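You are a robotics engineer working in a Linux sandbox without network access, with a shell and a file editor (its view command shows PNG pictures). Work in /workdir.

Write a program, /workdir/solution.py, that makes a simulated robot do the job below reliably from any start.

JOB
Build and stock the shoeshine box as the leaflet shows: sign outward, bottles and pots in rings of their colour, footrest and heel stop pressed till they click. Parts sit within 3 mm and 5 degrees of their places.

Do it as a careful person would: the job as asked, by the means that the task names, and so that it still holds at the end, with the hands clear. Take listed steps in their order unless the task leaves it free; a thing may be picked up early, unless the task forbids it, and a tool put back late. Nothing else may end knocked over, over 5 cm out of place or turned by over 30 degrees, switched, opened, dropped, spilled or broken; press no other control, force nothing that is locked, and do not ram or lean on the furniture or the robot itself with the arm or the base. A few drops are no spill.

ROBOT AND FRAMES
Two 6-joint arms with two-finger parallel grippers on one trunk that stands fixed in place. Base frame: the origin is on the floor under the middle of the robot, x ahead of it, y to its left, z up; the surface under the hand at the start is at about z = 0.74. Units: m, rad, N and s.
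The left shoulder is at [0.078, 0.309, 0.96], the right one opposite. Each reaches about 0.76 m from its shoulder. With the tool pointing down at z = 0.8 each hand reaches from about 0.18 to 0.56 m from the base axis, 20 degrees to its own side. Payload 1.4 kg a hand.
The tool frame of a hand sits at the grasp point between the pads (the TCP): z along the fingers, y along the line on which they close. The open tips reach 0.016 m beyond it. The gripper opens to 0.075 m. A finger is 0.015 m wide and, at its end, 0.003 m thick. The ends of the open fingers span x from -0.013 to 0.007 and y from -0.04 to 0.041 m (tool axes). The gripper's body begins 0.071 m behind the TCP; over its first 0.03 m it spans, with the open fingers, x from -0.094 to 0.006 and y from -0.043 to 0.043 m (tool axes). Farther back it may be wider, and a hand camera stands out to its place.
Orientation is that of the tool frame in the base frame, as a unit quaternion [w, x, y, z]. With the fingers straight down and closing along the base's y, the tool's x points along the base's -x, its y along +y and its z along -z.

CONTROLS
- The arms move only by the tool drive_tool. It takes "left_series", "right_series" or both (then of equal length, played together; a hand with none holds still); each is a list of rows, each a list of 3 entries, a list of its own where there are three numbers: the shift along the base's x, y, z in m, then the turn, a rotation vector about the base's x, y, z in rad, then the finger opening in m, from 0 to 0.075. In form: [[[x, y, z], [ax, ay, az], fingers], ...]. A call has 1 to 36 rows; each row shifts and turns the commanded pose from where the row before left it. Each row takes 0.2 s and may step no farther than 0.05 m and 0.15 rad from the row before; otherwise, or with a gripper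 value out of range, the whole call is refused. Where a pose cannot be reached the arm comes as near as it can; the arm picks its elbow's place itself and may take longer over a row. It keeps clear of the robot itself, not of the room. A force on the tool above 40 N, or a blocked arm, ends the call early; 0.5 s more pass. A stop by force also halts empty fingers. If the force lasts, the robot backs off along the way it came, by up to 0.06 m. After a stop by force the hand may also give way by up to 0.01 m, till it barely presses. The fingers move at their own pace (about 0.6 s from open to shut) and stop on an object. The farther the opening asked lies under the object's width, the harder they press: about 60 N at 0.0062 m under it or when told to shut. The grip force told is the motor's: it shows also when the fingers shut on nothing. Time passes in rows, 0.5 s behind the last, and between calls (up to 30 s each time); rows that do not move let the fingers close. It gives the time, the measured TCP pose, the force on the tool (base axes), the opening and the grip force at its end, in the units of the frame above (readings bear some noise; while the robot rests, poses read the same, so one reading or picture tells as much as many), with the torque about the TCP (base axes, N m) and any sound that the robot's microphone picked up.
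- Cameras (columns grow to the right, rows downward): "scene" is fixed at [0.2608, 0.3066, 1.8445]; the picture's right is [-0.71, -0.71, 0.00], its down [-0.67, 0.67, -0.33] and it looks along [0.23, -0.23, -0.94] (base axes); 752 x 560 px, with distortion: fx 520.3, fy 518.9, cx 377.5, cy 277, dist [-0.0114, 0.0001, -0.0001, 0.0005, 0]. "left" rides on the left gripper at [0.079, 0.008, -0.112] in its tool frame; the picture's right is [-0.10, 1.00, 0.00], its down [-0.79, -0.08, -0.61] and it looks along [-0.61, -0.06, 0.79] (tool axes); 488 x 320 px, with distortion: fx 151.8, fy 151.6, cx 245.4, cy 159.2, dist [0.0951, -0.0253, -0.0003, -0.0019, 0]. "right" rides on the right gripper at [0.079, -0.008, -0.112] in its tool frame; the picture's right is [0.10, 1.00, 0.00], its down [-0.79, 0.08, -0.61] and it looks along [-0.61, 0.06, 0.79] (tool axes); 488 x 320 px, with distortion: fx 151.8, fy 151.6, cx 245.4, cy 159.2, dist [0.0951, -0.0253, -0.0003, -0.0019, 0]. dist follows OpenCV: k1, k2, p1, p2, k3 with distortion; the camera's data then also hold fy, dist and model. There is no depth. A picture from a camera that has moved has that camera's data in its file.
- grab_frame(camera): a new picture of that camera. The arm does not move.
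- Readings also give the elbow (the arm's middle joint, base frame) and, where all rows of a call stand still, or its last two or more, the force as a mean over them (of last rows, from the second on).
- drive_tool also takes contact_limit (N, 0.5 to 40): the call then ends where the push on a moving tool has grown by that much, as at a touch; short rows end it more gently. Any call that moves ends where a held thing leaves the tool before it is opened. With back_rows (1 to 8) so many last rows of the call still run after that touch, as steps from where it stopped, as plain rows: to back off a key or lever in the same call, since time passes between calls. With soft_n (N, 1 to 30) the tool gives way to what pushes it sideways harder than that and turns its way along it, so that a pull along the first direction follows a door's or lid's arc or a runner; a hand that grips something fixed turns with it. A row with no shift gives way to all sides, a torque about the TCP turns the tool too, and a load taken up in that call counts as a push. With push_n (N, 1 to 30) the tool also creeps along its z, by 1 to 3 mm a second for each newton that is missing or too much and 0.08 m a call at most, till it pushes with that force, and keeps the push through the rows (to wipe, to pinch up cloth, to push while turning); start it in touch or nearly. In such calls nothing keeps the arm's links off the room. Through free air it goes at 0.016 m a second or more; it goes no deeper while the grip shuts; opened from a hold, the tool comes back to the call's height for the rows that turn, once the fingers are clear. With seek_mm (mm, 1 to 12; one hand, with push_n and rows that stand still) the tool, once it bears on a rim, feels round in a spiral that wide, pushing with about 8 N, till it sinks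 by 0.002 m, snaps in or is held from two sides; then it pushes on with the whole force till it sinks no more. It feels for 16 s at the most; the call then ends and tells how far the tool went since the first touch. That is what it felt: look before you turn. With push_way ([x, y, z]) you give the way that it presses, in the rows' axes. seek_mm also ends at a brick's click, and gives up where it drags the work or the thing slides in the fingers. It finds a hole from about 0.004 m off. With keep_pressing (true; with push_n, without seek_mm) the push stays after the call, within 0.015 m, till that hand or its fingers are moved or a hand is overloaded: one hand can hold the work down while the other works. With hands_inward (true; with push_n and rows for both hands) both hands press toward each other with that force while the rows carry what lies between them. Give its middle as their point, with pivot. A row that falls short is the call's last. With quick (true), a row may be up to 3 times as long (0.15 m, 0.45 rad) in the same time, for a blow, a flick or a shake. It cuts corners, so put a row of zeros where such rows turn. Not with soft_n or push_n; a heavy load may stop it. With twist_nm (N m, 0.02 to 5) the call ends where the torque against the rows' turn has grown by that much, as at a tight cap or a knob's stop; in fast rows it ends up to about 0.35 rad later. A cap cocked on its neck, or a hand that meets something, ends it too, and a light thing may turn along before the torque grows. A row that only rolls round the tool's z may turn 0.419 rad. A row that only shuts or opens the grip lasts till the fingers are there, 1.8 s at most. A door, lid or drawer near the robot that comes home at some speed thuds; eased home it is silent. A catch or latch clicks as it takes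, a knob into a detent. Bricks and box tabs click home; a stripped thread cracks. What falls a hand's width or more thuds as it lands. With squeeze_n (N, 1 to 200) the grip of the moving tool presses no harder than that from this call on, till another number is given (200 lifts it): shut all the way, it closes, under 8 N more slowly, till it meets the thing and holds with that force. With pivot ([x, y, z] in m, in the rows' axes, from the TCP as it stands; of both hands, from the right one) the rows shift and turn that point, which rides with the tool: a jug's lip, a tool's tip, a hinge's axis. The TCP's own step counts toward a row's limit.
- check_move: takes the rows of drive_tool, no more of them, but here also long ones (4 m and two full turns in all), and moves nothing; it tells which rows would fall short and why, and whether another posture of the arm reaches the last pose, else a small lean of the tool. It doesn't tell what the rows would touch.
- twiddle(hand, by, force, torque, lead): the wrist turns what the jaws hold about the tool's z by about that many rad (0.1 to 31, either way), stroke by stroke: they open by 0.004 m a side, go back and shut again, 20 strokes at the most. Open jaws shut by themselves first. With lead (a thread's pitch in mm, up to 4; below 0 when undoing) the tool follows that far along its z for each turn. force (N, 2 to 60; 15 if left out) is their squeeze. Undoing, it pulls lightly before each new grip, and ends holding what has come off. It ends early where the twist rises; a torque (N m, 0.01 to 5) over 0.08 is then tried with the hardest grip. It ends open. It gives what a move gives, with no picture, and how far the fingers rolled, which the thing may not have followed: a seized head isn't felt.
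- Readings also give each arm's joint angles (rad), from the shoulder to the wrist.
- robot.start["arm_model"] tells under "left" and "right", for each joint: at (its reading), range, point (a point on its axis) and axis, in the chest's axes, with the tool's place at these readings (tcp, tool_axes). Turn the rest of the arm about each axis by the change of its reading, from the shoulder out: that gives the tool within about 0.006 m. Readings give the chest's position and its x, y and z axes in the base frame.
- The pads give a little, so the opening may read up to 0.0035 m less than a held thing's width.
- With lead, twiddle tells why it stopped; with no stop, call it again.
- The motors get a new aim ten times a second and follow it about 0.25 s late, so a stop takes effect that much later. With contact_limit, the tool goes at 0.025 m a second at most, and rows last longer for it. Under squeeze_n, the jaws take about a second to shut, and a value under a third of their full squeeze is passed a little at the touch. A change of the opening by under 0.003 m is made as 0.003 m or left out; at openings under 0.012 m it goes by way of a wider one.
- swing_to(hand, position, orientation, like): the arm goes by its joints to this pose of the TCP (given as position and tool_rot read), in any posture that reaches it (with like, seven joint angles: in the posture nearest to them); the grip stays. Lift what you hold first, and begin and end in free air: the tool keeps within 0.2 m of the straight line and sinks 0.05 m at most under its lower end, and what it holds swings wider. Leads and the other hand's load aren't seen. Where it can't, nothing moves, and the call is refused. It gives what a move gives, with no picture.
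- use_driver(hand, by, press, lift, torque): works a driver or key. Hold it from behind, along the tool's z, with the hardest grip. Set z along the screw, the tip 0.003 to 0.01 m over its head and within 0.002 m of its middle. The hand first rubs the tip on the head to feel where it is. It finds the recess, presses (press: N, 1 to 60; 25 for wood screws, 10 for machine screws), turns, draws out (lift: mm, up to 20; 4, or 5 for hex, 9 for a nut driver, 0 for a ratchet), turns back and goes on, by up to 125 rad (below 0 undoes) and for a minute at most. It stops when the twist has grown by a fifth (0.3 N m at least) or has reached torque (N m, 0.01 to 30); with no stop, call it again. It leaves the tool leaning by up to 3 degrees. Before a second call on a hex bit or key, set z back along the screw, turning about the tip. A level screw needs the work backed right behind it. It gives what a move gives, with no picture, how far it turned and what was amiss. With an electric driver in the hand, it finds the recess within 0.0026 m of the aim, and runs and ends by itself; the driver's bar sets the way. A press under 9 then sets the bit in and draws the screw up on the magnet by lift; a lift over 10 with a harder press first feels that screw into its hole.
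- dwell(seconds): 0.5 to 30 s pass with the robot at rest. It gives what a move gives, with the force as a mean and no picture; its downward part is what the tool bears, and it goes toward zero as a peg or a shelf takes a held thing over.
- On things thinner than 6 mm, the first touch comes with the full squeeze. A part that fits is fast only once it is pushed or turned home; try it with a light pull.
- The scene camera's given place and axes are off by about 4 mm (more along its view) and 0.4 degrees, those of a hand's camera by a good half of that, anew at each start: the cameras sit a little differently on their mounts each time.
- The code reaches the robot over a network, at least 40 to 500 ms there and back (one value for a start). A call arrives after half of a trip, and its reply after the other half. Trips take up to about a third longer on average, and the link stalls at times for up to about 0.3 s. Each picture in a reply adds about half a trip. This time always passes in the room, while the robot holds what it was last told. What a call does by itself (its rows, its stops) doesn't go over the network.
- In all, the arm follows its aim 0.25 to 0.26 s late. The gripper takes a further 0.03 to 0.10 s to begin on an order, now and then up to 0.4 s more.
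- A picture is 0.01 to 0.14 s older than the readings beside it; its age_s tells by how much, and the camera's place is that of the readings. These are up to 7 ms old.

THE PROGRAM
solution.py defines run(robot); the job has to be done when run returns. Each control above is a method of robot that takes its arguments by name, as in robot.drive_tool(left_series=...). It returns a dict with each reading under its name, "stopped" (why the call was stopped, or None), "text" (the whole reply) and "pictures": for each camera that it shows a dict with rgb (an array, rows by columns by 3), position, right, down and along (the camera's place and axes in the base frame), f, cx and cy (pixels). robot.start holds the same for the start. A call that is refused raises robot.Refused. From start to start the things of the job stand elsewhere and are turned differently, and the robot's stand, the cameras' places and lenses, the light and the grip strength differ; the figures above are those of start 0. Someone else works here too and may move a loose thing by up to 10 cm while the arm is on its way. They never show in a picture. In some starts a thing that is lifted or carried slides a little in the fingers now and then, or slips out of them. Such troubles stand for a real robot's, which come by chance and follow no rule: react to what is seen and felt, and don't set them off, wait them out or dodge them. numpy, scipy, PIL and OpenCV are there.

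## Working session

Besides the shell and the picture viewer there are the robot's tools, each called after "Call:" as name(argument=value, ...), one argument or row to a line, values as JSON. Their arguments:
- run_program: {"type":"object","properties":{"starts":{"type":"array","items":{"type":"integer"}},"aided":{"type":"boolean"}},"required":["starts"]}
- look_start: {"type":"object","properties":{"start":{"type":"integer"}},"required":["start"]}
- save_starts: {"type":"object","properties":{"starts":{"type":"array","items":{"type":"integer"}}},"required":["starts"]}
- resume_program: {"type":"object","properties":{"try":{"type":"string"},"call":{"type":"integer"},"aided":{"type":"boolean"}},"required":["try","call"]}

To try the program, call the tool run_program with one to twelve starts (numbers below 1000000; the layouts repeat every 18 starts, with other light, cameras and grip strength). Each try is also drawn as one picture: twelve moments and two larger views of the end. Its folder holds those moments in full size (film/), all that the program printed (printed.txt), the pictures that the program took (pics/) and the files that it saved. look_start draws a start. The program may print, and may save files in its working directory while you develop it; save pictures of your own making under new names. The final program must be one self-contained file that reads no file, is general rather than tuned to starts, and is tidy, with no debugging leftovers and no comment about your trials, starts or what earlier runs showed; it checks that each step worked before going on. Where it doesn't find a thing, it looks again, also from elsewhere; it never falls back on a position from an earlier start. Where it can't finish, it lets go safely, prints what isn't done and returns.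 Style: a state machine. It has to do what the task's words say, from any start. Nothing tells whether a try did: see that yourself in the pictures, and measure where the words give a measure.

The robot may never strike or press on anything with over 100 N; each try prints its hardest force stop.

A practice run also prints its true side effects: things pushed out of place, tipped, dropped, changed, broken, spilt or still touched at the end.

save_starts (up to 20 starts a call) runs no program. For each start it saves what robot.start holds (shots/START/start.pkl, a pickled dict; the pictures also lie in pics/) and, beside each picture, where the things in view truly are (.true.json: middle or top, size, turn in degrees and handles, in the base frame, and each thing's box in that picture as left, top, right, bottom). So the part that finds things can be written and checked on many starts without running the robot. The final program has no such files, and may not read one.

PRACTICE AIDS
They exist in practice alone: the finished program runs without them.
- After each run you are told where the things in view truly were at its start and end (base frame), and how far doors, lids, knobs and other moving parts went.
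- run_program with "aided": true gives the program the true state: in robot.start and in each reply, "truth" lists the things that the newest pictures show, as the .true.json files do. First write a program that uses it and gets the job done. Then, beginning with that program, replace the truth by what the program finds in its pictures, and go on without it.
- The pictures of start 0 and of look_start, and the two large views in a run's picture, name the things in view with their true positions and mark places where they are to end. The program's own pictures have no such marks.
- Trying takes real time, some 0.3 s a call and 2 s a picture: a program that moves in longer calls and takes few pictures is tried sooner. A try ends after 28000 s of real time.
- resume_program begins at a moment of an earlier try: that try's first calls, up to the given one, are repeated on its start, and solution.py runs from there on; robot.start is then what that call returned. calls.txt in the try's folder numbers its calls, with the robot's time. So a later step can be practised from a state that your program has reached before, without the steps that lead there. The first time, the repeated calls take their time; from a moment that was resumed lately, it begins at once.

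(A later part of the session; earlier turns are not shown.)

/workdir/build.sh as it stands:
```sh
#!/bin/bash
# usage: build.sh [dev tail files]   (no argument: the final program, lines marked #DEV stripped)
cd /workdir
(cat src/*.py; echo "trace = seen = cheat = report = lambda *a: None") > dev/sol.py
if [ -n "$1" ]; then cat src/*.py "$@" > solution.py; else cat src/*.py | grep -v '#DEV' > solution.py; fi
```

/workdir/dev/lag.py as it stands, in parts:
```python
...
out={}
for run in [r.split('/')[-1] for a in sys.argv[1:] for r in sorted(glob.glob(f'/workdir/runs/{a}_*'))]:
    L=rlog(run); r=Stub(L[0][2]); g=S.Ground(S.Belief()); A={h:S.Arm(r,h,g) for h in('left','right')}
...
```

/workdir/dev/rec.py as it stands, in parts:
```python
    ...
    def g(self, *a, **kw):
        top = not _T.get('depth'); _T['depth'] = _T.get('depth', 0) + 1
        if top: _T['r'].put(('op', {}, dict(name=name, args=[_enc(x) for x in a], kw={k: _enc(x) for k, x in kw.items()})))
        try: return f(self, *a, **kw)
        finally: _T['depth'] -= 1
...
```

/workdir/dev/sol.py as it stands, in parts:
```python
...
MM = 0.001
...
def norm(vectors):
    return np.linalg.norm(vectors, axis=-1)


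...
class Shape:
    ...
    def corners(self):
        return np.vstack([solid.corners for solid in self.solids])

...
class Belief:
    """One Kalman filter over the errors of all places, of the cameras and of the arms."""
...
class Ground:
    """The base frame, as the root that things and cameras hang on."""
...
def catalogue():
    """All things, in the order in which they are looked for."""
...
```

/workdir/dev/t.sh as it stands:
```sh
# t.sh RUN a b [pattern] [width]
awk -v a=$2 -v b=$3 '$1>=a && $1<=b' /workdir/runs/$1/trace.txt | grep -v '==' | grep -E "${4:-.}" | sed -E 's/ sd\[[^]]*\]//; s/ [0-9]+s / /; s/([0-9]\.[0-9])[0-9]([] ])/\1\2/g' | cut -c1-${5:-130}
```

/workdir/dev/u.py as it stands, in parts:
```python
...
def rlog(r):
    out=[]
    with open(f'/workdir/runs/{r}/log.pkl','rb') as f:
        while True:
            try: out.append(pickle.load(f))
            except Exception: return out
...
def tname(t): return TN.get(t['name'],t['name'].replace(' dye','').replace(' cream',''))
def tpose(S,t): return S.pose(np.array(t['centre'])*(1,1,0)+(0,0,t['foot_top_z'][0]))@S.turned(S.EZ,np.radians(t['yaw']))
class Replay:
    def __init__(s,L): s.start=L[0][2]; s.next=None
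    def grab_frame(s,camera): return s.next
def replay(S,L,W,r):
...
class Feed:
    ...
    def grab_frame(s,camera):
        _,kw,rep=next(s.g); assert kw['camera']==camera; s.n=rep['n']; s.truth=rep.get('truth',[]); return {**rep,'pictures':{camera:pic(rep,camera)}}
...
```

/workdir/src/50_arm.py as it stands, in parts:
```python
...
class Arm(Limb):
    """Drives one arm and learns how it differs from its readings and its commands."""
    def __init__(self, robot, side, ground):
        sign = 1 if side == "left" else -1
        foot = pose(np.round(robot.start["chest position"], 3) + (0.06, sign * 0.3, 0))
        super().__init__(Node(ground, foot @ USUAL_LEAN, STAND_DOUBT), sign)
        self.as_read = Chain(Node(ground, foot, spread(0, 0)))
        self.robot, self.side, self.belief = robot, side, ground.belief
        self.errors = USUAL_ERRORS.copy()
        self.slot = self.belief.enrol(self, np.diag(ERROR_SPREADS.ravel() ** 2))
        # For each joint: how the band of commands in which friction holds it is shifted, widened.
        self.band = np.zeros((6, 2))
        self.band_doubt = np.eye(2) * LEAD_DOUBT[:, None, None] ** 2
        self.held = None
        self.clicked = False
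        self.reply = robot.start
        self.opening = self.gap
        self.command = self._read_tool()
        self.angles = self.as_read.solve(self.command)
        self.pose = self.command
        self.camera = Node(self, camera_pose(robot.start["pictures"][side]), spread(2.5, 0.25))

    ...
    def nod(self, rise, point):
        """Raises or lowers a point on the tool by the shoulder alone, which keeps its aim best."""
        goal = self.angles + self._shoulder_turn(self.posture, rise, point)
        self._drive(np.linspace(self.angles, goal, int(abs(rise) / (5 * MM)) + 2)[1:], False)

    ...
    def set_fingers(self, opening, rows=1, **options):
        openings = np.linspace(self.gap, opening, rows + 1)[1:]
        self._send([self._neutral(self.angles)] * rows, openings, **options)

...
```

Call:
run_program(
  starts=[0,1,2,3,4,5,6,8,13,15],
  aided=true,
)

```text
start 0: the program ran to its end; ended at 1516 s after 685 calls; force stops 0; side effects: none; picture: runs/021_start0/film.png
truly, at the start (base frame, m): box frame middle [0.447, 0.077, 0.811], turned -91.0 degrees; sign panel middle [0.505, 0.385, 0.765], turned -90.0 degrees; long panel middle [0.585, 0.385, 0.765], turned -90.0 degrees; end panel middle [0.545, 0.46, 0.765], turned -90.0 degrees; end panel middle [0.545, 0.31, 0.765], turned -90.0 degrees; brown dye bottle middle [0.271, -0.144, 0.787], turned 157.0 degrees; black dye bottle middle [0.331, -0.167, 0.787], turned -107.0 degrees; white dye bottle middle [0.302, -0.08, 0.787], turned -134.0 degrees; round dauber middle [0.652, -0.294, 0.788], turned -134.0 degrees; round dauber middle [0.704, -0.097, 0.788], turned -81.0 degrees; black cream pot middle [0.392, -0.232, 0.777], turned -29.0 degrees; red cream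 pot middle [0.473, -0.27, 0.777], turned 34.0 degrees; brown cream pot middle [0.537, -0.399, 0.777], turned 5.0 degrees; well deck middle [0.355, 0.385, 0.76], turned -90.0 degrees; buffing brush middle [0.293, -0.266, 0.755], turned -131.0 degrees; pillar middle [0.594, -0.008, 0.775], turned -72.0 degrees
truly, at the end (base frame, m): box frame middle [0.447, 0.077, 0.811], turned -91.0 degrees; sign panel middle [0.377, 0.079, 0.773], turned -91.0 degrees; end panel middle [0.444, -0.041, 0.773], turned 178.0 degrees; brown dye bottle middle [0.403, 0.159, 0.799], turned 130.0 degrees; black dye bottle middle [0.402, 0.114, 0.799], turned -81.0 degrees; white dye bottle middle [0.4, 0.068, 0.799], turned -159.0 degrees; round dauber middle [0.398, 0.023, 0.8], turned -89.0 degrees; round dauber middle [0.398, -0.015, 0.8], turned 4.0 degrees; black cream pot middle [0.492, 0.137, 0.789], turned -5.0 degrees; red cream pot middle [0.491, 0.076, 0.789], turned 92.0 degrees; brown cream pot middle [0.49, 0.013, 0.789], turned 39.0 degrees; well deck middle [0.447, 0.077, 0.798], turned -91.0 degrees; buffing brush middle [0.445, 0.078, 0.812], turned -92.0 degrees; pillar middle [0.445, -0.008, 0.837], turned -73.0 degrees; pillar middle [0.449, 0.161, 0.837], turned -114.0 degrees; footrest middle [0.447, 0.075, 0.881], turned -92.0 degrees
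The box is built and stocked.
calls 685 real 1917 cpu 201

start 1: the program ran to its end; ended at 1328 s after 707 calls; force stops 0; side effects: none; picture: runs/021_start1/film.png
truly, at the start (base frame, m): box frame middle [0.393, 0.065, 0.811], turned -89.0 degrees; sign panel middle [0.455, 0.385, 0.765], turned -90.0 degrees; long panel middle [0.535, 0.385, 0.765], turned -90.0 degrees; end panel middle [0.495, 0.46, 0.765], turned -90.0 degrees; end panel middle [0.495, 0.31, 0.765], turned -90.0 degrees; brown dye bottle middle [0.282, -0.4, 0.787], turned -58.0 degrees; black dye bottle middle [0.36, -0.351, 0.787], turned 110.0 degrees; white dye bottle middle [0.285, -0.22, 0.787], turned 39.0 degrees; round dauber middle [0.553, -0.026, 0.788], turned 133.0 degrees; round dauber middle [0.512, -0.112, 0.788], turned 156.0 degrees; black cream pot middle [0.543, 0.086, 0.777], turned 22.0 degrees; red cream pot middle [0.49, -0.194, 0.777], turned 101.0 degrees; brown cream pot middle [0.406, -0.164, 0.777], turned -91.0 degrees; well deck middle [0.305, 0.385, 0.76], turned -90.0 degrees; buffing brush middle [0.517, -0.375, 0.755], turned 171.0 degrees; pillar middle [0.34, -0.293, 0.775], turned -98.0 degrees
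truly, at the end (base frame, m): box frame middle [0.392, 0.066, 0.811], turned -89.0 degrees; sign panel middle [0.322, 0.065, 0.773], turned -89.0 degrees; end panel middle [0.395, -0.052, 0.773], turned -179.0 degrees; brown dye bottle middle [0.344, 0.146, 0.799], turned -47.0 degrees; black dye bottle middle [0.346, 0.1, 0.799], turned -145.0 degrees; white dye bottle middle [0.346, 0.056, 0.799], turned 99.0 degrees; round dauber middle [0.347, -0.027, 0.8], turned 95.0 degrees; round dauber middle [0.347, 0.009, 0.8], turned -130.0 degrees; black cream pot middle [0.434, 0.129, 0.789], turned 51.0 degrees; red cream pot middle [0.435, 0.066, 0.789], turned 127.0 degrees; brown cream pot middle [0.438, 0.005, 0.789], turned -38.0 degrees; well deck middle [0.392, 0.065, 0.798], turned -89.0 degrees; buffing brush middle [0.391, 0.065, 0.812], turned -89.0 degrees; pillar middle [0.39, 0.151, 0.837], turned -103.0 degrees; pillar middle [0.393, -0.019, 0.837], turned -48.0 degrees; footrest middle [0.392, 0.065, 0.881], turned -89.0 degrees
The box is built and stocked.
calls 707 real 1920 cpu 242

start 2: the program ran to its end; ended at 1434 s after 746 calls; force stops 0; side effects: none; picture: runs/021_start2/film.png
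truly, at the start (base frame, m): box frame middle [0.456, 0.15, 0.811], turned -92.0 degrees; sign panel middle [0.505, 0.485, 0.765], turned -90.0 degrees; long panel middle [0.585, 0.485, 0.765], turned -90.0 degrees; end panel middle [0.545, 0.56, 0.765], turned -90.0 degrees; end panel middle [0.545, 0.41, 0.765], turned -90.0 degrees; brown dye bottle middle [0.254, -0.145, 0.787], turned 98.0 degrees; black dye bottle middle [0.484, -0.125, 0.787], turned -121.0 degrees; white dye bottle middle [0.315, -0.105, 0.787], turned 24.0 degrees; round dauber middle [0.281, -0.007, 0.788], turned -26.0 degrees; round dauber middle [0.377, -0.031, 0.788], turned 121.0 degrees; black cream pot middle [0.597, 0.298, 0.777], turned -81.0 degrees; red cream pot middle [0.415, -0.103, 0.777], turned 144.0 degrees; brown cream pot middle [0.637, -0.196, 0.777], turned 170.0 degrees; well deck middle [0.355, 0.485, 0.76], turned -90.0 degrees; buffing brush middle [0.289, -0.307, 0.755], turned 82.0 degrees; pillar middle [0.623, 0.161, 0.775], turned 55.0 degrees
truly, at the end (base frame, m): box frame middle [0.456, 0.15, 0.811], turned -92.0 degrees; sign panel middle [0.386, 0.154, 0.773], turned -93.0 degrees; end panel middle [0.452, 0.032, 0.773], turned 178.0 degrees; end panel middle [0.462, 0.268, 0.773], turned -2.0 degrees; brown dye bottle middle [0.413, 0.234, 0.799], turned 83.0 degrees; black dye bottle middle [0.411, 0.188, 0.799], turned -103.0 degrees; white dye bottle middle [0.41, 0.142, 0.799], turned 89.0 degrees; round dauber middle [0.408, 0.098, 0.8], turned -83.0 degrees; round dauber middle [0.407, 0.06, 0.8], turned 89.0 degrees; black cream pot middle [0.502, 0.21, 0.789], turned -108.0 degrees; red cream pot middle [0.5, 0.149, 0.789], turned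 -169.0 degrees; brown cream pot middle [0.498, 0.087, 0.789], turned 162.0 degrees; well deck middle [0.456, 0.15, 0.798], turned -92.0 degrees; buffing brush middle [0.455, 0.15, 0.812], turned 87.0 degrees; pillar middle [0.452, 0.065, 0.837], turned 4.0 degrees; pillar middle [0.46, 0.235, 0.837], turned -111.0 degrees
The box is built and stocked.
calls 746 real 1930 cpu 276

start 3: the program ran to its end; ended at 1317 s after 696 calls; force stops 0; side effects: none; picture: runs/021_start3/film.png
truly, at the start (base frame, m): box frame middle [0.441, 0.057, 0.811], turned -88.0 degrees; sign panel middle [0.505, 0.385, 0.765], turned -90.0 degrees; long panel middle [0.585, 0.385, 0.765], turned -90.0 degrees; end panel middle [0.545, 0.46, 0.765], turned -90.0 degrees; end panel middle [0.545, 0.31, 0.765], turned -90.0 degrees; brown dye bottle middle [0.271, -0.213, 0.787], turned 166.0 degrees; black dye bottle middle [0.264, -0.316, 0.787], turned -80.0 degrees; white dye bottle middle [0.484, -0.263, 0.787], turned 19.0 degrees; round dauber middle [0.529, -0.124, 0.788], turned -137.0 degrees; round dauber middle [0.309, -0.141, 0.788], turned 25.0 degrees; black cream pot middle [0.332, -0.3, 0.777], turned -93.0 degrees; red cream pot middle [0.646, -0.197, 0.777], turned 150.0 degrees; brown cream pot middle [0.619, -0.039, 0.777], turned 103.0 degrees; well deck middle [0.355, 0.385, 0.76], turned -90.0 degrees; buffing brush middle [0.393, -0.234, 0.755], turned 83.0 degrees; pillar middle [0.785, -0.135, 0.775], turned 57.0 degrees
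truly, at the end (base frame, m): box frame middle [0.441, 0.057, 0.811], turned -89.0 degrees; sign panel middle [0.371, 0.056, 0.773], turned -89.0 degrees; end panel middle [0.444, -0.06, 0.773], turned -179.0 degrees; brown dye bottle middle [0.394, 0.139, 0.799], turned -125.0 degrees; black dye bottle middle [0.395, 0.092, 0.799], turned -26.0 degrees; white dye bottle middle [0.395, 0.046, 0.799], turned 27.0 degrees; round dauber middle [0.397, -0.036, 0.8], turned -55.0 degrees; round dauber middle [0.396, 0.003, 0.8], turned 90.0 degrees; black cream pot middle [0.483, 0.12, 0.789], turned 61.0 degrees; red cream pot middle [0.484, 0.058, 0.789], turned -179.0 degrees; brown cream pot middle [0.485, -0.003, 0.789], turned 61.0 degrees; well deck middle [0.441, 0.058, 0.798], turned -89.0 degrees; buffing brush middle [0.441, 0.056, 0.812], turned 92.0 degrees; pillar middle [0.444, -0.028, 0.837], turned 83.0 degrees; pillar middle [0.439, 0.142, 0.837], turned -147.0 degrees; footrest middle [0.442, 0.056, 0.881], turned -89.0 degrees
The box is built and stocked.
calls 696 real 1849 cpu 222

start 4: the program ran to its end; ended at 1789 s after 1053 calls; force stops 0; side effects: none; picture: runs/021_start4/film.png
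truly, at the start (base frame, m): box frame middle [0.495, 0.078, 0.811], turned -95.0 degrees; sign panel middle [0.505, 0.385, 0.765], turned -90.0 degrees; long panel middle [0.585, 0.385, 0.765], turned -90.0 degrees; end panel middle [0.545, 0.46, 0.765], turned -90.0 degrees; end panel middle [0.545, 0.31, 0.765], turned -90.0 degrees; brown dye bottle middle [0.338, -0.212, 0.787], turned 97.0 degrees; black dye bottle middle [0.322, -0.267, 0.787], turned -154.0 degrees; white dye bottle middle [0.281, -0.167, 0.787], turned 153.0 degrees; round dauber middle [0.584, -0.357, 0.788], turned -3.0 degrees; round dauber middle [0.387, -0.228, 0.788], turned -110.0 degrees; black cream pot middle [0.602, -0.201, 0.777], turned -130.0 degrees; red cream pot middle [0.503, -0.124, 0.777], turned 114.0 degrees; brown cream pot middle [0.53, -0.4, 0.777], turned 173.0 degrees; well deck middle [0.355, 0.385, 0.76], turned -90.0 degrees; buffing brush middle [0.418, -0.345, 0.755], turned -6.0 degrees; pillar middle [0.635, 0.244, 0.775], turned -20.0 degrees
truly, at the end (base frame, m): box frame middle [0.502, 0.082, 0.811], turned -97.0 degrees; sign panel middle [0.432, 0.09, 0.773], turned -97.0 degrees; end panel middle [0.489, -0.036, 0.773], turned 173.0 degrees; end panel middle [0.515, 0.199, 0.773], turned 174.0 degrees; brown dye bottle middle [0.465, 0.167, 0.799], turned 132.0 degrees; black dye bottle middle [0.46, 0.123, 0.799], turned -109.0 degrees; white dye bottle middle [0.455, 0.076, 0.799], turned 171.0 degrees; round dauber middle [0.445, -0.005, 0.8], turned 81.0 degrees; round dauber middle [0.449, 0.033, 0.8], turned -54.0 degrees; black cream pot middle [0.551, 0.137, 0.789], turned -87.0 degrees; red cream pot middle [0.546, 0.077, 0.789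], turned 138.0 degrees; brown cream pot middle [0.539, 0.015, 0.789], turned -165.0 degrees; well deck middle [0.501, 0.081, 0.798], turned -97.0 degrees; buffing brush middle [0.501, 0.08, 0.812], turned 84.0 degrees; pillar middle [0.512, 0.166, 0.837], turned -21.0 degrees; pillar middle [0.492, -0.003, 0.837], turned 83.0 degrees
The box is built and stocked.
calls 1053 real 2321 cpu 282

start 5: the program ran to its end; ended at 236 s after 97 calls; force stops 0; side effects: none; picture: runs/021_start5/film.png
truly, at the start (base frame, m): box frame middle [0.486, 0.185, 0.811], turned -84.0 degrees; sign panel middle [0.555, 0.485, 0.765], turned -90.0 degrees; long panel middle [0.635, 0.485, 0.765], turned -90.0 degrees; end panel middle [0.595, 0.56, 0.765], turned -90.0 degrees; end panel middle [0.595, 0.41, 0.765], turned -90.0 degrees; brown dye bottle middle [0.488, -0.174, 0.787], turned -83.0 degrees; black dye bottle middle [0.629, 0.023, 0.787], turned 47.0 degrees; white dye bottle middle [0.577, 0.007, 0.787], turned 90.0 degrees; round dauber middle [0.379, -0.026, 0.788], turned 107.0 degrees; round dauber middle [0.505, 0.006, 0.788], turned -64.0 degrees; black cream pot middle [0.652, -0.249, 0.777], turned 15.0 degrees; red cream pot middle [0.425, -0.172, 0.777], turned 134.0 degrees; brown cream pot middle [0.419, -0.244, 0.777], turned 156.0 degrees; well deck middle [0.405, 0.485, 0.76], turned -90.0 degrees; buffing brush middle [0.524, -0.109, 0.755], turned -8.0 degrees; pillar middle [0.316, -0.006, 0.775], turned -107.0 degrees
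truly, at the end (base frame, m): box frame middle [0.486, 0.185, 0.811], turned -84.0 degrees; sign panel middle [0.416, 0.179, 0.773], turned -84.0 degrees; long panel middle [0.635, 0.486, 0.765], turned -90.0 degrees; end panel middle [0.595, 0.56, 0.765], turned -90.0 degrees; end panel middle [0.595, 0.41, 0.765], turned -90.0 degrees; brown dye bottle middle [0.488, -0.174, 0.787], turned -83.0 degrees; black dye bottle middle [0.629, 0.023, 0.787], turned 47.0 degrees; white dye bottle middle [0.577, 0.007, 0.787], turned 90.0 degrees; round dauber middle [0.379, -0.026, 0.788], turned 107.0 degrees; round dauber middle [0.505, 0.006, 0.788], turned -64.0 degrees; black cream pot middle [0.652, -0.249, 0.777], turned 15.0 degrees; red cream pot middle [0.425, -0.172, 0.777], turned 134.0 degrees; brown cream pot middle [0.419, -0.244, 0.777], turned 156.0 degrees; well deck middle [0.405, 0.485, 0.76], turned -90.0 degrees; buffing brush middle [0.524, -0.109, 0.755], turned -8.0 degrees; pillar middle [0.316, -0.006, 0.775], turned -107.0 degrees
Not done: long panel, end panel 1, end panel 2, deck, red pot, black pot, brown pot, brown bottle, black bottle, white bottle, dauber 1, dauber 2, brush, pillar 1, pillar 2, footrest, heel stop (the long panel is out of reach).
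calls 97 real 386 cpu 75

start 6: the program ran to its end; ended at 1504 s after 705 calls; force stops 0; side effects: none; picture: runs/021_start6/film.png
truly, at the start (base frame, m): box frame middle [0.447, 0.137, 0.811], turned -89.0 degrees; sign panel middle [0.505, 0.435, 0.765], turned -90.0 degrees; long panel middle [0.585, 0.435, 0.765], turned -90.0 degrees; end panel middle [0.545, 0.51, 0.765], turned -90.0 degrees; end panel middle [0.545, 0.36, 0.765], turned -90.0 degrees; brown dye bottle middle [0.317, -0.144, 0.787], turned -80.0 degrees; black dye bottle middle [0.451, -0.33, 0.787], turned -51.0 degrees; white dye bottle middle [0.45, -0.188, 0.787], turned -10.0 degrees; round dauber middle [0.53, -0.065, 0.788], turned 33.0 degrees; round dauber middle [0.636, -0.177, 0.788], turned 82.0 degrees; black cream pot middle [0.55, -0.319, 0.777], turned 178.0 degrees; red cream pot middle [0.585, 0.094, 0.777], turned -11.0 degrees; brown cream pot middle [0.633, -0.03, 0.777], turned -7.0 degrees; well deck middle [0.355, 0.435, 0.76], turned -90.0 degrees; buffing brush middle [0.334, -0.281, 0.755], turned -164.0 degrees; pillar middle [0.286, -0.051, 0.775], turned -20.0 degrees
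truly, at the end (base frame, m): box frame middle [0.447, 0.137, 0.811], turned -89.0 degrees; sign panel middle [0.377, 0.137, 0.773], turned -89.0 degrees; end panel middle [0.448, 0.02, 0.773], turned -179.0 degrees; end panel middle [0.445, 0.255, 0.773], turned 1.0 degrees; brown dye bottle middle [0.399, 0.218, 0.799], turned -28.0 degrees; black dye bottle middle [0.401, 0.172, 0.799], turned 34.0 degrees; white dye bottle middle [0.401, 0.127, 0.799], turned 44.0 degrees; round dauber middle [0.402, 0.083, 0.8], turned 52.0 degrees; round dauber middle [0.403, 0.045, 0.8], turned 156.0 degrees; black cream pot middle [0.491, 0.199, 0.789], turned -128.0 degrees; red cream pot middle [0.492, 0.138, 0.789], turned 14.0 degrees; brown cream pot middle [0.492, 0.076, 0.789], turned -21.0 degrees; well deck middle [0.447, 0.137, 0.798], turned -89.0 degrees; buffing brush middle [0.447, 0.136, 0.812], turned -90.0 degrees; pillar middle [0.446, 0.222, 0.837], turned 48.0 degrees; pillar middle [0.447, 0.053, 0.837], turned -88.0 degrees
The box is built and stocked.
calls 705 real 1962 cpu 261

start 8: the program ran to its end; ended at 693 s after 272 calls; force stops 0; side effects: sb deck is still touched; picture: runs/021_start8/film.png
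truly, at the start (base frame, m): box frame middle [0.44, 0.074, 0.811], turned -172.0 degrees; sign panel middle [0.455, 0.335, 0.765], turned -90.0 degrees; long panel middle [0.535, 0.335, 0.765], turned -90.0 degrees; end panel middle [0.495, 0.41, 0.765], turned -90.0 degrees; end panel middle [0.495, 0.26, 0.765], turned -90.0 degrees; brown dye bottle middle [0.432, -0.35, 0.787], turned 45.0 degrees; black dye bottle middle [0.291, -0.152, 0.787], turned -91.0 degrees; white dye bottle middle [0.33, -0.06, 0.787], turned 82.0 degrees; round dauber middle [0.301, -0.217, 0.788], turned 0.0 degrees; round dauber middle [0.593, -0.354, 0.788], turned 50.0 degrees; black cream pot middle [0.389, -0.198, 0.777], turned 129.0 degrees; red cream pot middle [0.627, -0.265, 0.777], turned -115.0 degrees; brown cream pot middle [0.38, -0.436, 0.777], turned 39.0 degrees; well deck middle [0.305, 0.335, 0.76], turned -90.0 degrees; buffing brush middle [0.289, -0.376, 0.755], turned 81.0 degrees; pillar middle [0.492, -0.215, 0.775], turned 179.0 degrees
truly, at the end (base frame, m): box frame middle [0.44, 0.074, 0.811], turned -172.0 degrees; sign panel middle [0.43, 0.143, 0.773], turned -172.0 degrees; long panel middle [0.449, 0.005, 0.773], turned -172.0 degrees; end panel middle [0.557, 0.09, 0.773], turned -82.0 degrees; end panel middle [0.323, 0.059, 0.773], turned -82.0 degrees; brown dye bottle middle [0.432, -0.35, 0.787], turned 45.0 degrees; black dye bottle middle [0.291, -0.152, 0.787], turned -91.0 degrees; white dye bottle middle [0.33, -0.06, 0.787], turned 82.0 degrees; round dauber middle [0.301, -0.217, 0.788], turned 0.0 degrees; round dauber middle [0.593, -0.354, 0.788], turned 50.0 degrees; black cream pot middle [0.389, -0.198, 0.777], turned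 129.0 degrees; red cream pot middle [0.627, -0.265, 0.777], turned -115.0 degrees; brown cream pot middle [0.38, -0.436, 0.777], turned 39.0 degrees; well deck middle [0.238, 0.428, 0.969], turned -150.0 degrees; buffing brush middle [0.289, -0.376, 0.755], turned 81.0 degrees; pillar middle [0.492, -0.215, 0.775], turned 179.0 degrees
Not done: deck, red pot, black pot, brown pot, brown bottle, black bottle, white bottle, dauber 1, dauber 2, brush, pillar 1, pillar 2, footrest, heel stop (the deck was not found).
calls 272 real 1104 cpu 232

start 13: the program ran to its end; ended at 1309 s after 692 calls; force stops 0; side effects: none; picture: runs/021_start13/film.png
truly, at the start (base frame, m): box frame middle [0.447, 0.016, 0.811], turned 89.0 degrees; sign panel middle [0.505, 0.335, 0.765], turned -90.0 degrees; long panel middle [0.585, 0.335, 0.765], turned -90.0 degrees; end panel middle [0.545, 0.41, 0.765], turned -90.0 degrees; end panel middle [0.545, 0.26, 0.765], turned -90.0 degrees; brown dye bottle middle [0.547, -0.266, 0.787], turned -89.0 degrees; black dye bottle middle [0.507, -0.16, 0.787], turned -57.0 degrees; white dye bottle middle [0.434, -0.31, 0.787], turned 112.0 degrees; round dauber middle [0.386, -0.158, 0.788], turned -81.0 degrees; round dauber middle [0.356, -0.327, 0.788], turned -80.0 degrees; black cream pot middle [0.59, -0.135, 0.777], turned -133.0 degrees; red cream pot middle [0.561, -0.395, 0.777], turned 177.0 degrees; brown cream pot middle [0.48, -0.247, 0.777], turned -33.0 degrees; well deck middle [0.355, 0.335, 0.76], turned -90.0 degrees; buffing brush middle [0.415, -0.458, 0.755], turned 60.0 degrees; pillar middle [0.361, -0.236, 0.775], turned -43.0 degrees
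truly, at the end (base frame, m): box frame middle [0.447, 0.017, 0.811], turned 89.0 degrees; long panel middle [0.376, 0.018, 0.773], turned -91.0 degrees; end panel middle [0.445, -0.101, 0.773], turned -1.0 degrees; end panel middle [0.447, 0.135, 0.773], turned 0.0 degrees; brown dye bottle middle [0.49, -0.066, 0.799], turned -63.0 degrees; black dye bottle middle [0.492, -0.02, 0.799], turned -49.0 degrees; white dye bottle middle [0.493, 0.026, 0.799], turned -166.0 degrees; round dauber middle [0.493, 0.07, 0.8], turned -21.0 degrees; round dauber middle [0.493, 0.107, 0.801], turned 24.0 degrees; black cream pot middle [0.402, -0.045, 0.789], turned -158.0 degrees; red cream pot middle [0.402, 0.017, 0.789], turned -123.0 degrees; brown cream pot middle [0.404, 0.079, 0.789], turned -21.0 degrees; well deck middle [0.446, 0.016, 0.798], turned 89.0 degrees; buffing brush middle [0.445, 0.016, 0.812], turned 89.0 degrees; pillar middle [0.445, -0.068, 0.837], turned -1.0 degrees; pillar middle [0.448, 0.101, 0.837], turned 131.0 degrees
The box is built and stocked.
calls 692 real 1721 cpu 217

start 15: the program ran to its end; ended at 1474 s after 728 calls; force stops 0; side effects: none; picture: runs/021_start15/film.png
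truly, at the start (base frame, m): box frame middle [0.554, 0.016, 0.811], turned 86.0 degrees; sign panel middle [0.505, 0.335, 0.765], turned -90.0 degrees; long panel middle [0.585, 0.335, 0.765], turned -90.0 degrees; end panel middle [0.545, 0.41, 0.765], turned -90.0 degrees; end panel middle [0.545, 0.26, 0.765], turned -90.0 degrees; brown dye bottle middle [0.299, -0.418, 0.787], turned 17.0 degrees; black dye bottle middle [0.257, -0.153, 0.787], turned 31.0 degrees; white dye bottle middle [0.428, -0.353, 0.787], turned -83.0 degrees; round dauber middle [0.394, -0.175, 0.788], turned -26.0 degrees; round dauber middle [0.224, 0.044, 0.788], turned -127.0 degrees; black cream pot middle [0.446, -0.46, 0.777], turned 47.0 degrees; red cream pot middle [0.672, -0.247, 0.777], turned -87.0 degrees; brown cream pot middle [0.3, -0.062, 0.777], turned 120.0 degrees; well deck middle [0.355, 0.335, 0.76], turned -90.0 degrees; buffing brush middle [0.344, -0.325, 0.755], turned -20.0 degrees; pillar middle [0.489, -0.157, 0.775], turned 177.0 degrees
truly, at the end (base frame, m): box frame middle [0.511, 0.015, 0.811], turned 96.0 degrees; long panel middle [0.441, 0.008, 0.773], turned 96.0 degrees; end panel middle [0.523, -0.102, 0.773], turned 6.0 degrees; brown dye bottle middle [0.565, -0.061, 0.799], turned 41.0 degrees; black dye bottle middle [0.56, -0.016, 0.799], turned 0.0 degrees; white dye bottle middle [0.556, 0.031, 0.799], turned -34.0 degrees; round dauber middle [0.547, 0.112, 0.8], turned -41.0 degrees; round dauber middle [0.552, 0.074, 0.8], turned -83.0 degrees; black cream pot middle [0.474, -0.051, 0.789], turned 38.0 degrees; red cream pot middle [0.466, 0.011, 0.789], turned -56.0 degrees; brown cream pot middle [0.46, 0.073, 0.789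], turned 56.0 degrees; well deck middle [0.511, 0.015, 0.798], turned 96.0 degrees; buffing brush middle [0.511, 0.016, 0.812], turned 96.0 degrees; pillar middle [0.503, 0.099, 0.837], turned -178.0 degrees; pillar middle [0.52, -0.07, 0.837], turned -147.0 degrees; footrest middle [0.511, 0.017, 0.881], turned 96.0 degrees
The box is built and stocked.
calls 728 real 1936 cpu 241
```

```bash
cd /workdir/dev && python3 sm.py -s 021 | sed -E 's/ \| calls.*//; s/P14 P22 //' | cut -c1-230
```

```text
## 021_start0 683 1504s The box is built and stocked.
475 brush: R(2,20d) W aaaaa e5 s-1 W c2.6/0 
583 footrest: L(6,-0d) <597 row 9 (left hand): the held thing left the tool; the command> FIND@599 
600 footrest: L(7,-20d) W aaa e6 s3 P14! c0.9/0 
628 heel stop: Rrelay(10,90d) s3 s1 
645 heel stop: R(1,55d) W aaa e5 s1 P30! W c1.0/0 W W FINISH@683
## 021_start1 706 1324s The box is built and stocked.
24 sign panel: L(1,-10d) W aaa e22 e1 e7 aa e5 e6 s3 s1 c1.0/1 
588 footrest: L(2,10d) W aaaaa e6 s2 P14 P22! W c2.4/0 
634 heel stop: Rrelay(11,95d) <638 right hand out of reach, approached as far as the arm can: r> <639 the right arm fell short> 
640 heel stop: Rrelay(11,90d) s4 s0 
658 heel stop: R(2,55d) W aa e0 aa e9 s1 P30! W c1.1/1 W W FINISH@706
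## 021_start13 690 1299s The box is built and stocked.
24 heel stop: Lrelay(13,159d) s4 s3 
120 end panel 1: Lrelay(12,20d) s-1 
364 black bottle: R(1,30d) FIND@367 
454 dauber 2: R(2,40d) aaaaa e10 s3 s1 c2.0/1 t5 
580 footrest: Rrelay(10,-10d) s3 s0 
597 footrest: L(0,20d) W aaaa e7 s3 P30! c0.7/0 
633 heel stop: L(2,55d) SET_ASIDE@640 s4 s0 
649 heel stop: L(3,55d) W aaa e5 s1 P30! c1.1/1 W W FINISH@690
## 021_start15 727 1469s The box is built and stocked.
24 frame: Rrelay(0,-0d) <35 note drag [-1.12 0.08] 2.43> <37 note drag [0.31 0.18] -0.18> 
40 footrest: Lrelay(13,-10d) s5 s1 
154 end panel 2: Lrelay(13,-0d) s4 s-1 
491 brush: R(4,40d) W aa e5 s-1 W c2.7/1 
629 footrest: L(2,40d) W aaaaa e6 s4 P14 P22! c0.8/0 
664 heel stop: Rrelay(12,115d) s4 s1 
688 heel stop: R(2,55d) W aa e5 s2 P14 P22! W c1.2/2 W W FINISH@727
## 021_start2 745 1425s The box is built and stocked.
68 long panel: L(5,30d) <74 the long panel is not between the fingers> 
75 long panel: L(11,30d) FIND@78 
420 black bottle: R(1,40d) aaa e7 s5 s1 W c1.3/0 FIND@447 
449 white bottle: L(0,10d) aaa e7 s4 s1 c0.7/0 FIND@477 
645 footrest: L(1,20d) W aa e5 s2 P14 P22! c1.0/0 
673 heel stop: Rrelay(11,-90d) s3 s1 
690 heel stop: R(2,55d) W aaa e8 s1 W c1.9/0 
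725 heel stop: L(1,-15d) s1 P14 P22! c1.1/1 W W FINISH@745
## 021_start3 694 1306s The box is built and stocked.
487 pillar 2: L(1,30d) aaa e9 s31 s4 s0 c1.2/1 FIND@514 
543 footrest: L(0,10d) W aaa e7 s3 P14 <571 left hand out of reach, approached as far as the arm can: ro> <572 the left arm fell short> W aa e7 s3 <592 the left arm fell short> c0.8/0 
596 heel stop: Rrelay(11,90d) s3 s0 
615 heel stop: R(2,55d) W aa e1 aa e2 aaaa e1 aaaa e7 s1 P30! W c2.1/0 W W FINISH@694
## 021_start4 1052 1783s The box is built and stocked.
61 long panel: L(3,40d) <67 the long panel is not between the fingers> 
68 long panel: L(3,40d) W aaaa e2 e11 e4 s42 s42 s2 <133 row 18 (left hand): the arm was blocked; the commanded pose > SET_ASIDE@135 s5 s-1 
145 long panel: L(3,50d) W aaaaa e11 e4 s1 s1 W c12.3/2 
193 long panel: R(3,50d) s-5 W c7.3/5 
219 long panel: R(3,50d) FIND@223 
225 long panel: L(3,-30d) s24 <245 left hand out of reach, approached as far as the arm can: ro> <246 the left arm fell short> SET_ASIDE@248 s5 s-1 
262 long panel: R(3,40d) W aaaaa e12 e12 s0 s0 c1.7/1 FIND@308 
428 red pot: R(1,40d) aaaaa e9 s8 s8 s8 s8 s8 aaaa e10 s8 s8 s8 s8 s8 aaaaa e-7 W aa e-6 aaaaa e10 s0 s-0 W c1.5/0 
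558 black pot: R(3,50d) <571 row 11 (right hand): the held thing left the tool; the comma> FIND@573 
910 footrest: L(1,30d) W aaaaa e4 s3 P14 P22! W c1.2/0 
955 heel stop: R(2,55d) SET_ASIDE@963 s5 s1 
974 heel stop: R(2,55d) W aaa e1 aaaaa e8 s1 W c4.6/1 
1023 heel stop: R(2,50d) s2 P14 P22! W c1.6/0 W W FINISH@1052
## 021_start5 96 217s d panel 1, end panel 2, deck, red pot, black pot, brown pot, brown bottle, black bottle, white bottle, dauber 1, dauber 2, brush, pillar 1, pillar 2, footrest, heel stop (the long panel is out of reach).
24 heel stop: Lrelay(15,120d) s1 
82 long panel: L(64,40d) <91 row 18 (left hand): the held thing left the tool; the comman> FIND@93 FIND@94 FIND@95 FINISH@96
## 021_start6 704 1495s The box is built and stocked.
61 long panel: L(4,20d) W aaa e8 e1 e8 s4 s1 c0.9/1 FIND@105 
110 end panel 2: L(2,-0d) W aa e6 e6 s5 s2 W c4.6/2 
317 brown pot: L(2,50d) <318 right hand out of reach, approached as far as the arm can: r> <319 the right arm fell short> 
320 brown pot: L(3,50d) <321 right hand out of reach, approached as far as the arm can: r> <322 the right arm fell short> 
323 brown pot: L(3,50d) <324 right hand out of reach, approached as far as the arm can: r> <325 the right arm fell short> 
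326 brown pot: L(4,50d) <327 right hand out of reach, approached as far as the arm can: r> <328 the right arm fell short> 
329 brown pot: L(4,50d) <330 right hand out of reach, approached as far as the arm can: r> <331 the right arm fell short> 
484 dauber 2: R(1,30d) aaa e7 s4 s-1 W c3.4/3 t3 
622 footrest: L(0,10d) W aaaaa e6 s3 P14 P22! c1.0/0 
660 heel stop: Rrelay(11,-70d) FIND@664 
665 heel stop: L(2,55d) W aaa e8 s2 P14 P22! c0.4/3 W W FINISH@704
## 021_start8 272 693s Not done: deck, red pot, black pot, brown pot, brown bottle, black bottle, white bottle, dauber 1, dauber 2, brush, pillar 1, pillar 2, footrest, heel stop (the deck was not found).
191 deck: L(1,10d) <201 the deck has left the fingers> FIND@203 FIND@226 FIND@249 FINISH@272
```

View /workdir/runs/021_start1/film.png

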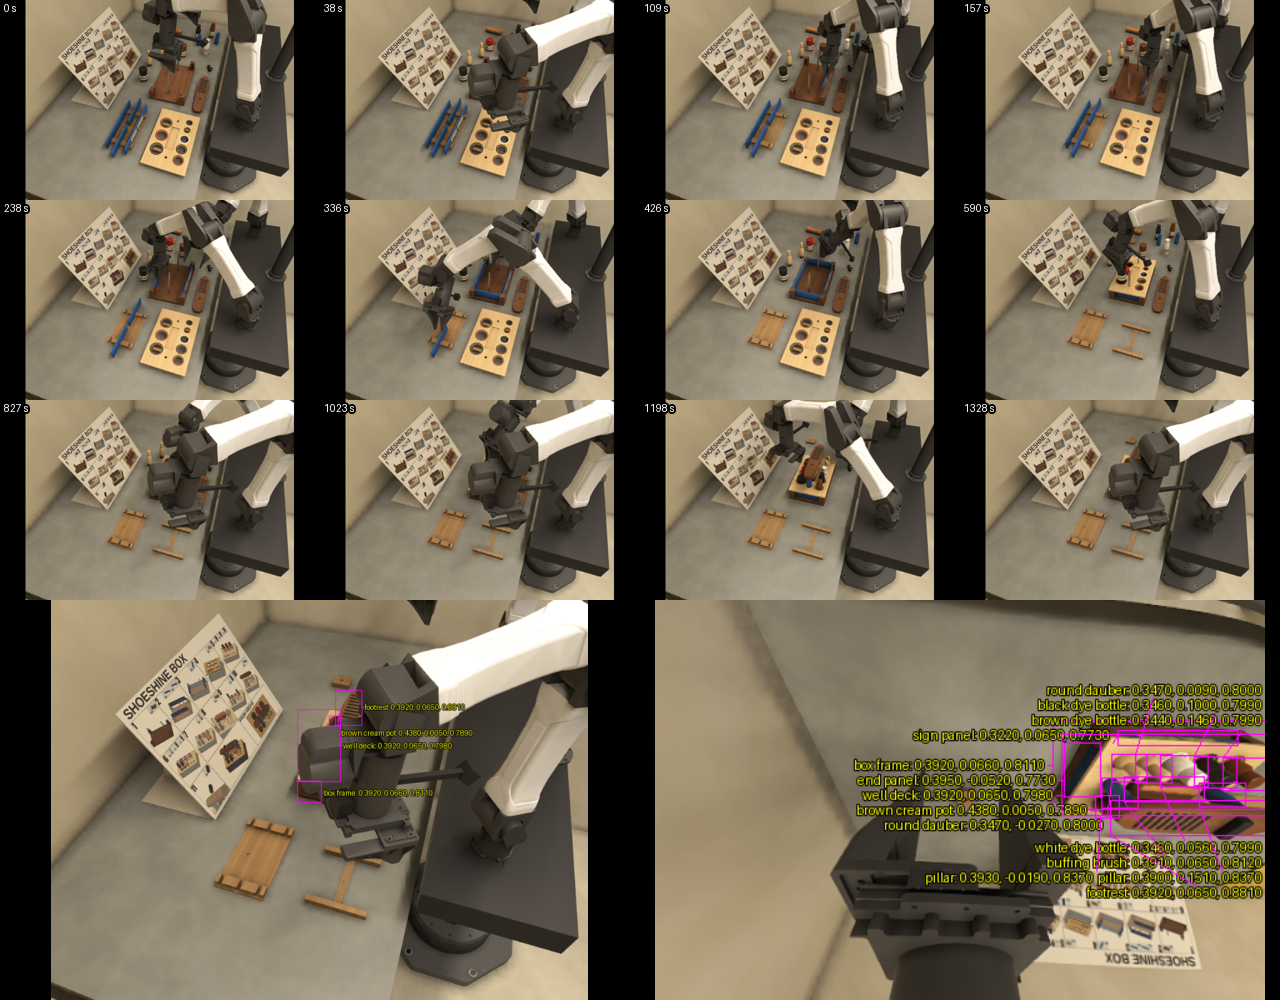

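```bash
cd /workdir/dev && export OMP_NUM_THREADS=1 OPENBLAS_NUM_THREADS=1 && cat > fin.py <<'E'
# last true pose of each part against its seat (aided runs); prints those over 1.9 mm or 2 degrees
from u import *; import sol as S, glob
for run in [r.split('/')[-1] for a in sys.argv[1:] for r in sorted(glob.glob(f'/workdir/runs/{a}_*'))]:
    L=rlog(run); T=[e.get('truth',[]) for n,kw,e in L if n=='grab_frame']; K=S.catalogue() if 'K' not in dir() else K; res={}
    for i,tr in enumerate(T):
        f=[t for t in tr if t['name']=='box frame']
        if not f: continue
        F=tpose(S,f[0]); P=[t['centre'] for t in tr if t['name']=='pillar' and t['centre'][2]>.83 and np.linalg.norm(np.subtract(t['centre'],f[0]['centre']))<.095]
        for st in S.STEPS:
            G=F@st.seat; m=G[:3,3]+(0,0,K[st.name].shape.corners[:,2].max()/2)+G[:3,0]*.0015*(st.name=='footrest')
            for t in tr:
                if st.name.startswith(tname(t)) and np.linalg.norm(t['centre']-m)<.017:
                    per=360/K[st.name].folds; y=(t['yaw']-f[0]['yaw']-st.yaw+per/2)%per-per/2 if per>20 else 0
                    res[st.name]=(np.round((t['centre']-m)*1e3,1),t['tilt'],y,len(T)-i)
    print(run,len(res),'; '.join('%s %s t%d y%d'%(n,d.tolist(),t,y)+(' old%d'%a)*(a>12) for n,(d,t,y,a) in res.items() if np.linalg.norm(d)>2.3 or t>2 or abs(y)>2))
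E
python3 fin.py 021; ./t.sh 021_start8 191 203 . 170;  ./t.sh 021_start5 82 96 . 200; python3 - <<'E'
from u import *
for run,a,b in(('021_start8',197,203),('021_start5',88,92)):
  k=0
  for n,kw,e in rlog(run)[1:]:
    if n in('drive_tool','grab_frame','dwell','swing_to'):
        k+=1
        if a<=k<=b and n!='grab_frame': print(k,n,e['left_finger_gap'],e['left_grip_force'],e['left_wrist_force'],e['left_position'],e.get('heard'))
        elif a<=k<=b: print(k,[(t['name'],t['centre'],t['tilt']) for t in e['truth'] if t['name'] in('well deck' if '8' in run else 'long panel')])
E
```

```text
021_start0 15 brush [-2.0, 1.0, -1.0] t0 y-1
021_start1 18 
021_start13 17 dauber 2 [-1.6, -1.2, 1.0] t3 y0; brush [-2.0, -1.0, -1.0] t0 y0
021_start15 16 
021_start2 16 
021_start3 18 
021_start4 15 black pot [-2.2, -1.2, 0.0] t0 y0; brown bottle [-1.3, -2.0, -0.5] t0 y0; brush [-1.0, -2.0, -1.0] t0 y1
021_start5 1 
021_start6 17 
021_start8 4 
191 check [0.5 -1.4 0.4] [-0.1 0.3 0.7] fit 0.9 err[-0.5 0.3 -0.3] tilt 0
191 hop left True 0.7 deck [6.3 -3.6 9.9] 10.00
198 grasp off [-0.3 1.3 0.8] [-0.0 -0.0 0.1]
199 gap 57.3 59.05
200 carry cost 0.88
201 mishap the deck has left the fingers
82 check [0.1 -1.1 0.4] [0.2 0.5 -0.2] fit 0.7 err[-0.0 0.4 -0.3] tilt 0
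82 hop left True 63.5 long panel [43.9 -0.0 34.3] 40.00
88 grasp off [-0.5 1.3 0.7] [-0.0 -0.0 0.0]
89 gap 6.1 6.00
90 carry cost 1.68
91    text stopped in row 18 (left hand): the held thing left the tool; the commanded pose is now the measured one
91 mishap stopped in row 18 (left hand): the held thing left the tool; the commanded pose is now the measured one
94 found long panel [0.6 0.3] [0.6 0.5 0.7] 1.00
95 found long panel [0.8 0.5] [0.6 0.4 0.7] 1.00
96 found long panel [0.8 0.8] [0.6 0.4 0.7] 1.00
197 drive_tool 0.075 0.1 [0.6, -0.6, 0.0] [0.2994, 0.3263, 0.7631] None
198 [('well deck', [0.305, 0.335, 0.76], 0)]
199 drive_tool 0.0573 52.7 [1.4, -1.0, 3.3] [0.2996, 0.3254, 0.7635] None
200 [('well deck', [0.306, 0.336, 0.76], 0)]
201 drive_tool 0.054 52.4 [-2.2, 1.2, -2.7] [0.4314, 0.0822, 0.9018] None
202 dwell 0.054 52.2 [-1.9, 1.8, -3.7] [0.4315, 0.0822, 0.902] None
203 drive_tool 0.054 52.2 [1.2, 0.5, -1.5] [0.4313, 0.0818, 0.902] None
88 [('long panel', [0.635, 0.485, 0.765], 0)]
89 drive_tool 0.0061 54.8 [2.9, 1.6, 0.6] [0.6353, 0.4378, 0.7777] None
90 [('long panel', [0.633, 0.485, 0.765], 9)]
91 drive_tool 0.0 37.0 [-1.5, 0.2, -0.3] [0.5743, 0.3428, 0.8734] None
92 dwell 0.0 37.1 [-0.6, -0.4, -0.1] [0.5738, 0.3425, 0.8733] None
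```

```bash
cd /workdir/dev && export OMP_NUM_THREADS=1 OPENBLAS_NUM_THREADS=1 && cat ov.py | head -30; python3 - <<'E'
from u import *
import glob
for run,a,b in(('021_start8',204,206),('021_start5',93,97)):
  k=0
  for n,kw,e in rlog(run)[1:]:
    if n in('drive_tool','grab_frame','dwell','swing_to'):
        k+=1
        if a<=k<=b and n=='grab_frame': print(k,kw,[(t['name'],t['centre'],t['tilt'],t['yaw']) for t in e['truth'] if t['name'] in('well deck' if '8' in run else 'long panel')])
for r in sorted(glob.glob('/workdir/runs/02[01]_*')):
  r=r.split('/')[-1]; held=None; o=[]
  for n,kw,e in rlog(r)[1:]:
    if n=='op' and e['name']=='take': held=e['args'][0][1],e['args'][1][1]; g=[]
    if n=='drive_tool' and held and kw.get(held[0]+'_series',[[0,0,1]])[-1][2]==0: g.append(e[held[0]+'_finger_gap']*1e3)
    if n=='op' and e['name'] in('leave','lose'):
        if g and (np.ptp(g)>0.5 or held[1]=='deck'): o.append('%s %.1f..%.1f'%(held[1],g[0],g[-1]))
        held=None
  print(r,o)
E
python3 ov.py 021_start8 1 - 200 204
```

```text
# usage: ov.py run k focus n1 n2 ...   (focus: thing name or '-' for whole picture; 'raw:' prefix for no overlay)
import sys; from u import *; import sol as S
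run,k,focus=sys.argv[1],float(sys.argv[2]),sys.argv[3]; L=load(run); C=cat(S); ims=[]
raw=focus.startswith('raw:'); focus=focus.replace('raw:','')
for n in map(int,sys.argv[4:]):
    v,b,rep=bview(S,L,n); box=None
    if focus!='-':
        px=v.project(S.apply(b['things'][focus],C[focus].shape.corners)); lo=np.clip(px.min(0)-22,0,v.size); hi=np.clip(px.max(0)+22,0,v.size); box=(*lo,*hi)
    im=cv2.resize(v.rgb.astype(np.uint8),None,fx=k,fy=k,interpolation=cv2.INTER_CUBIC)
    B=[(C[m].shape.solids,P) for m,P in b['things'].items()]
    for m,P in b['things'].items():
        if raw: break
        sh=C[m].shape; o=S.Outline(sh,v.eye(P)); o.keep(v.shows(o.point,sh,P,[x for x in B if x[1] is not P]))
        for u in v.project(S.apply(P,o.point)):
            x,y=np.rint((u+.5)*k-.5).astype(int)
            if 0<=y<im.shape[0] and 0<=x<im.shape[1]: im[y:y+1+(k>2.5),x:x+1+(k>2.5)]=(255,255,0) if m==focus else (0,255,0)
    if box is not None:
        x0,y0,x1,y1=(np.array(box)*k).astype(int); im=im[y0:y1,x0:x1]
    im=np.ascontiguousarray(im[::-1,::-1] if v.size[1]==320 else im); cv2.putText(im,str(n),(2,12),0,.45,(255,0,255),1); ims.append(im)
w=max(i.shape[1] for i in ims); M=tile(ims,max(1,min(len(ims),1500//w))); wr('ov',M); print(M.shape)
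204 {'camera': 'left'} [('well deck', [0.44, 0.077, 0.892], 8, -171.0)]
205 {'camera': 'right'} [('well deck', [0.439, 0.077, 0.892], 8, -171.0)]
206 {'camera': 'scene'} [('well deck', [0.439, 0.077, 0.892], 8, -171.0)]
94 {'camera': 'left'} [('long panel', [0.635, 0.486, 0.765], 0, -90.0)]
95 {'camera': 'left'} [('long panel', [0.635, 0.486, 0.765], 0, -90.0)]
96 {'camera': 'left'} [('long panel', [0.635, 0.486, 0.765], 0, -90.0)]
020_start0 ['deck 54.9..54.8']
020_start15 ['sign panel 4.9..0.0']
020_start3 ['deck 56.6..56.1']
020_start5 []
020_start9 ['deck 56.2..56.2']
021_start0 ['deck 56.2..56.2']
021_start1 ['deck 55.9..55.4', 'pillar 1 22.3..21.2']
021_start13 ['deck 56.0..56.0']
021_start15 ['deck 56.8..56.4']
021_start2 ['deck 58.0..57.8', 'heel stop 37.7..39.0']
021_start3 ['deck 55.4..55.3']
021_start4 ['long panel 5.0..5.0', 'deck 56.4..56.4']
021_start5 []
021_start6 ['deck 55.6..55.1']
021_start8 ['deck 54.0..54.0']
(320, 976, 3)
```

View /workdir/v/ov.png

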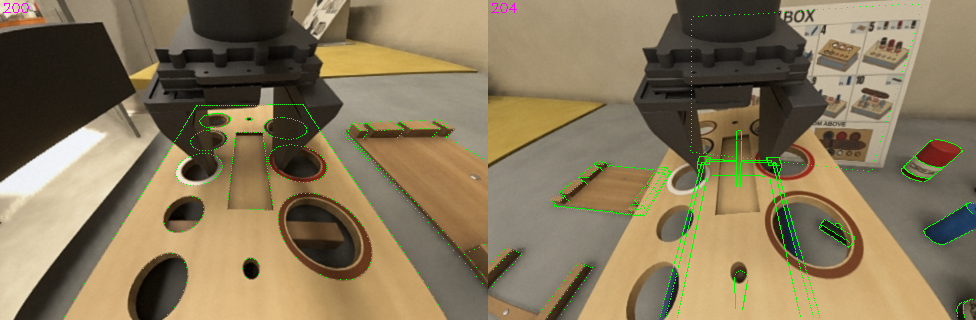

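```bash
cd /workdir && grep -n -A12 "^def rack_shape" src/20_shapes.py | cut -d- -f2-; cat > dev/t5.py <<'E'

trace = seen = cheat = report = lambda *a: None
def run(robot):
    arm = Arm(robot, "left", Ground(Belief()))
    def show(s):
        r = robot.grab_frame(camera="left")
        print(s, arm.gap, arm.reply["left_grip_force"], arm.reply["left_wrist_force"], arm.reply["left_position"], [(t["centre"], t["tilt"]) for t in r["truth"] if t["name"] == "long panel"])
    try:
        if UP: arm.nod(UP * MM, np.zeros(3)); show("up")
        arm.set_fingers(0, squeeze_n=SQ); arm.set_fingers(0, rows=5); show("shut")
        for i in range(4): arm.nod(8 * MM, np.zeros(3)); show("lift")
        arm.set_fingers(0, squeeze_n=200); show("firm")
        arm.nod(30 * MM, np.zeros(3)); show("lift")
    except Mishap as m: show(str(m))
E
sed -i 's/camera_pose(robot.start\["pictures"\]\[side\])/camera_pose(robot.start["pictures"][side])/' src/50_arm.py; echo "UP,SQ=0,200" > dev/lim2.py; ./build.sh dev/t5.py dev/lim2.py
```

```text
209:def rack_shape(panels=()):
    shape = Shape("oak", 4, 9).prism(rectangle(88, 55), 0, 4)
    for x, (y, half) in itertools.product((-75, 75), ((-48, 4), (-20, 16), (20, 16), (48, 4))):
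        shape.prism(rectangle(10, half, x, y), 4, 18, lids=(False, True))
    for name in panels:
        panel_shape(name, shape, RACK_SLOTS[name])
    return shape


def deck_shape():
    shape = Shape("birch", 3, 9).prism(rectangle(132, 84), 0, 8, rounding=1.3)
    for wells, radius in ((POT_WELLS.values(), 25.6), (BOTTLE_WELLS.values(), 20.6),
                          (DAUBER_WELLS, 13.3), ([(-ROD_X, 0), (ROD_X, 0)], 4.5)):
```

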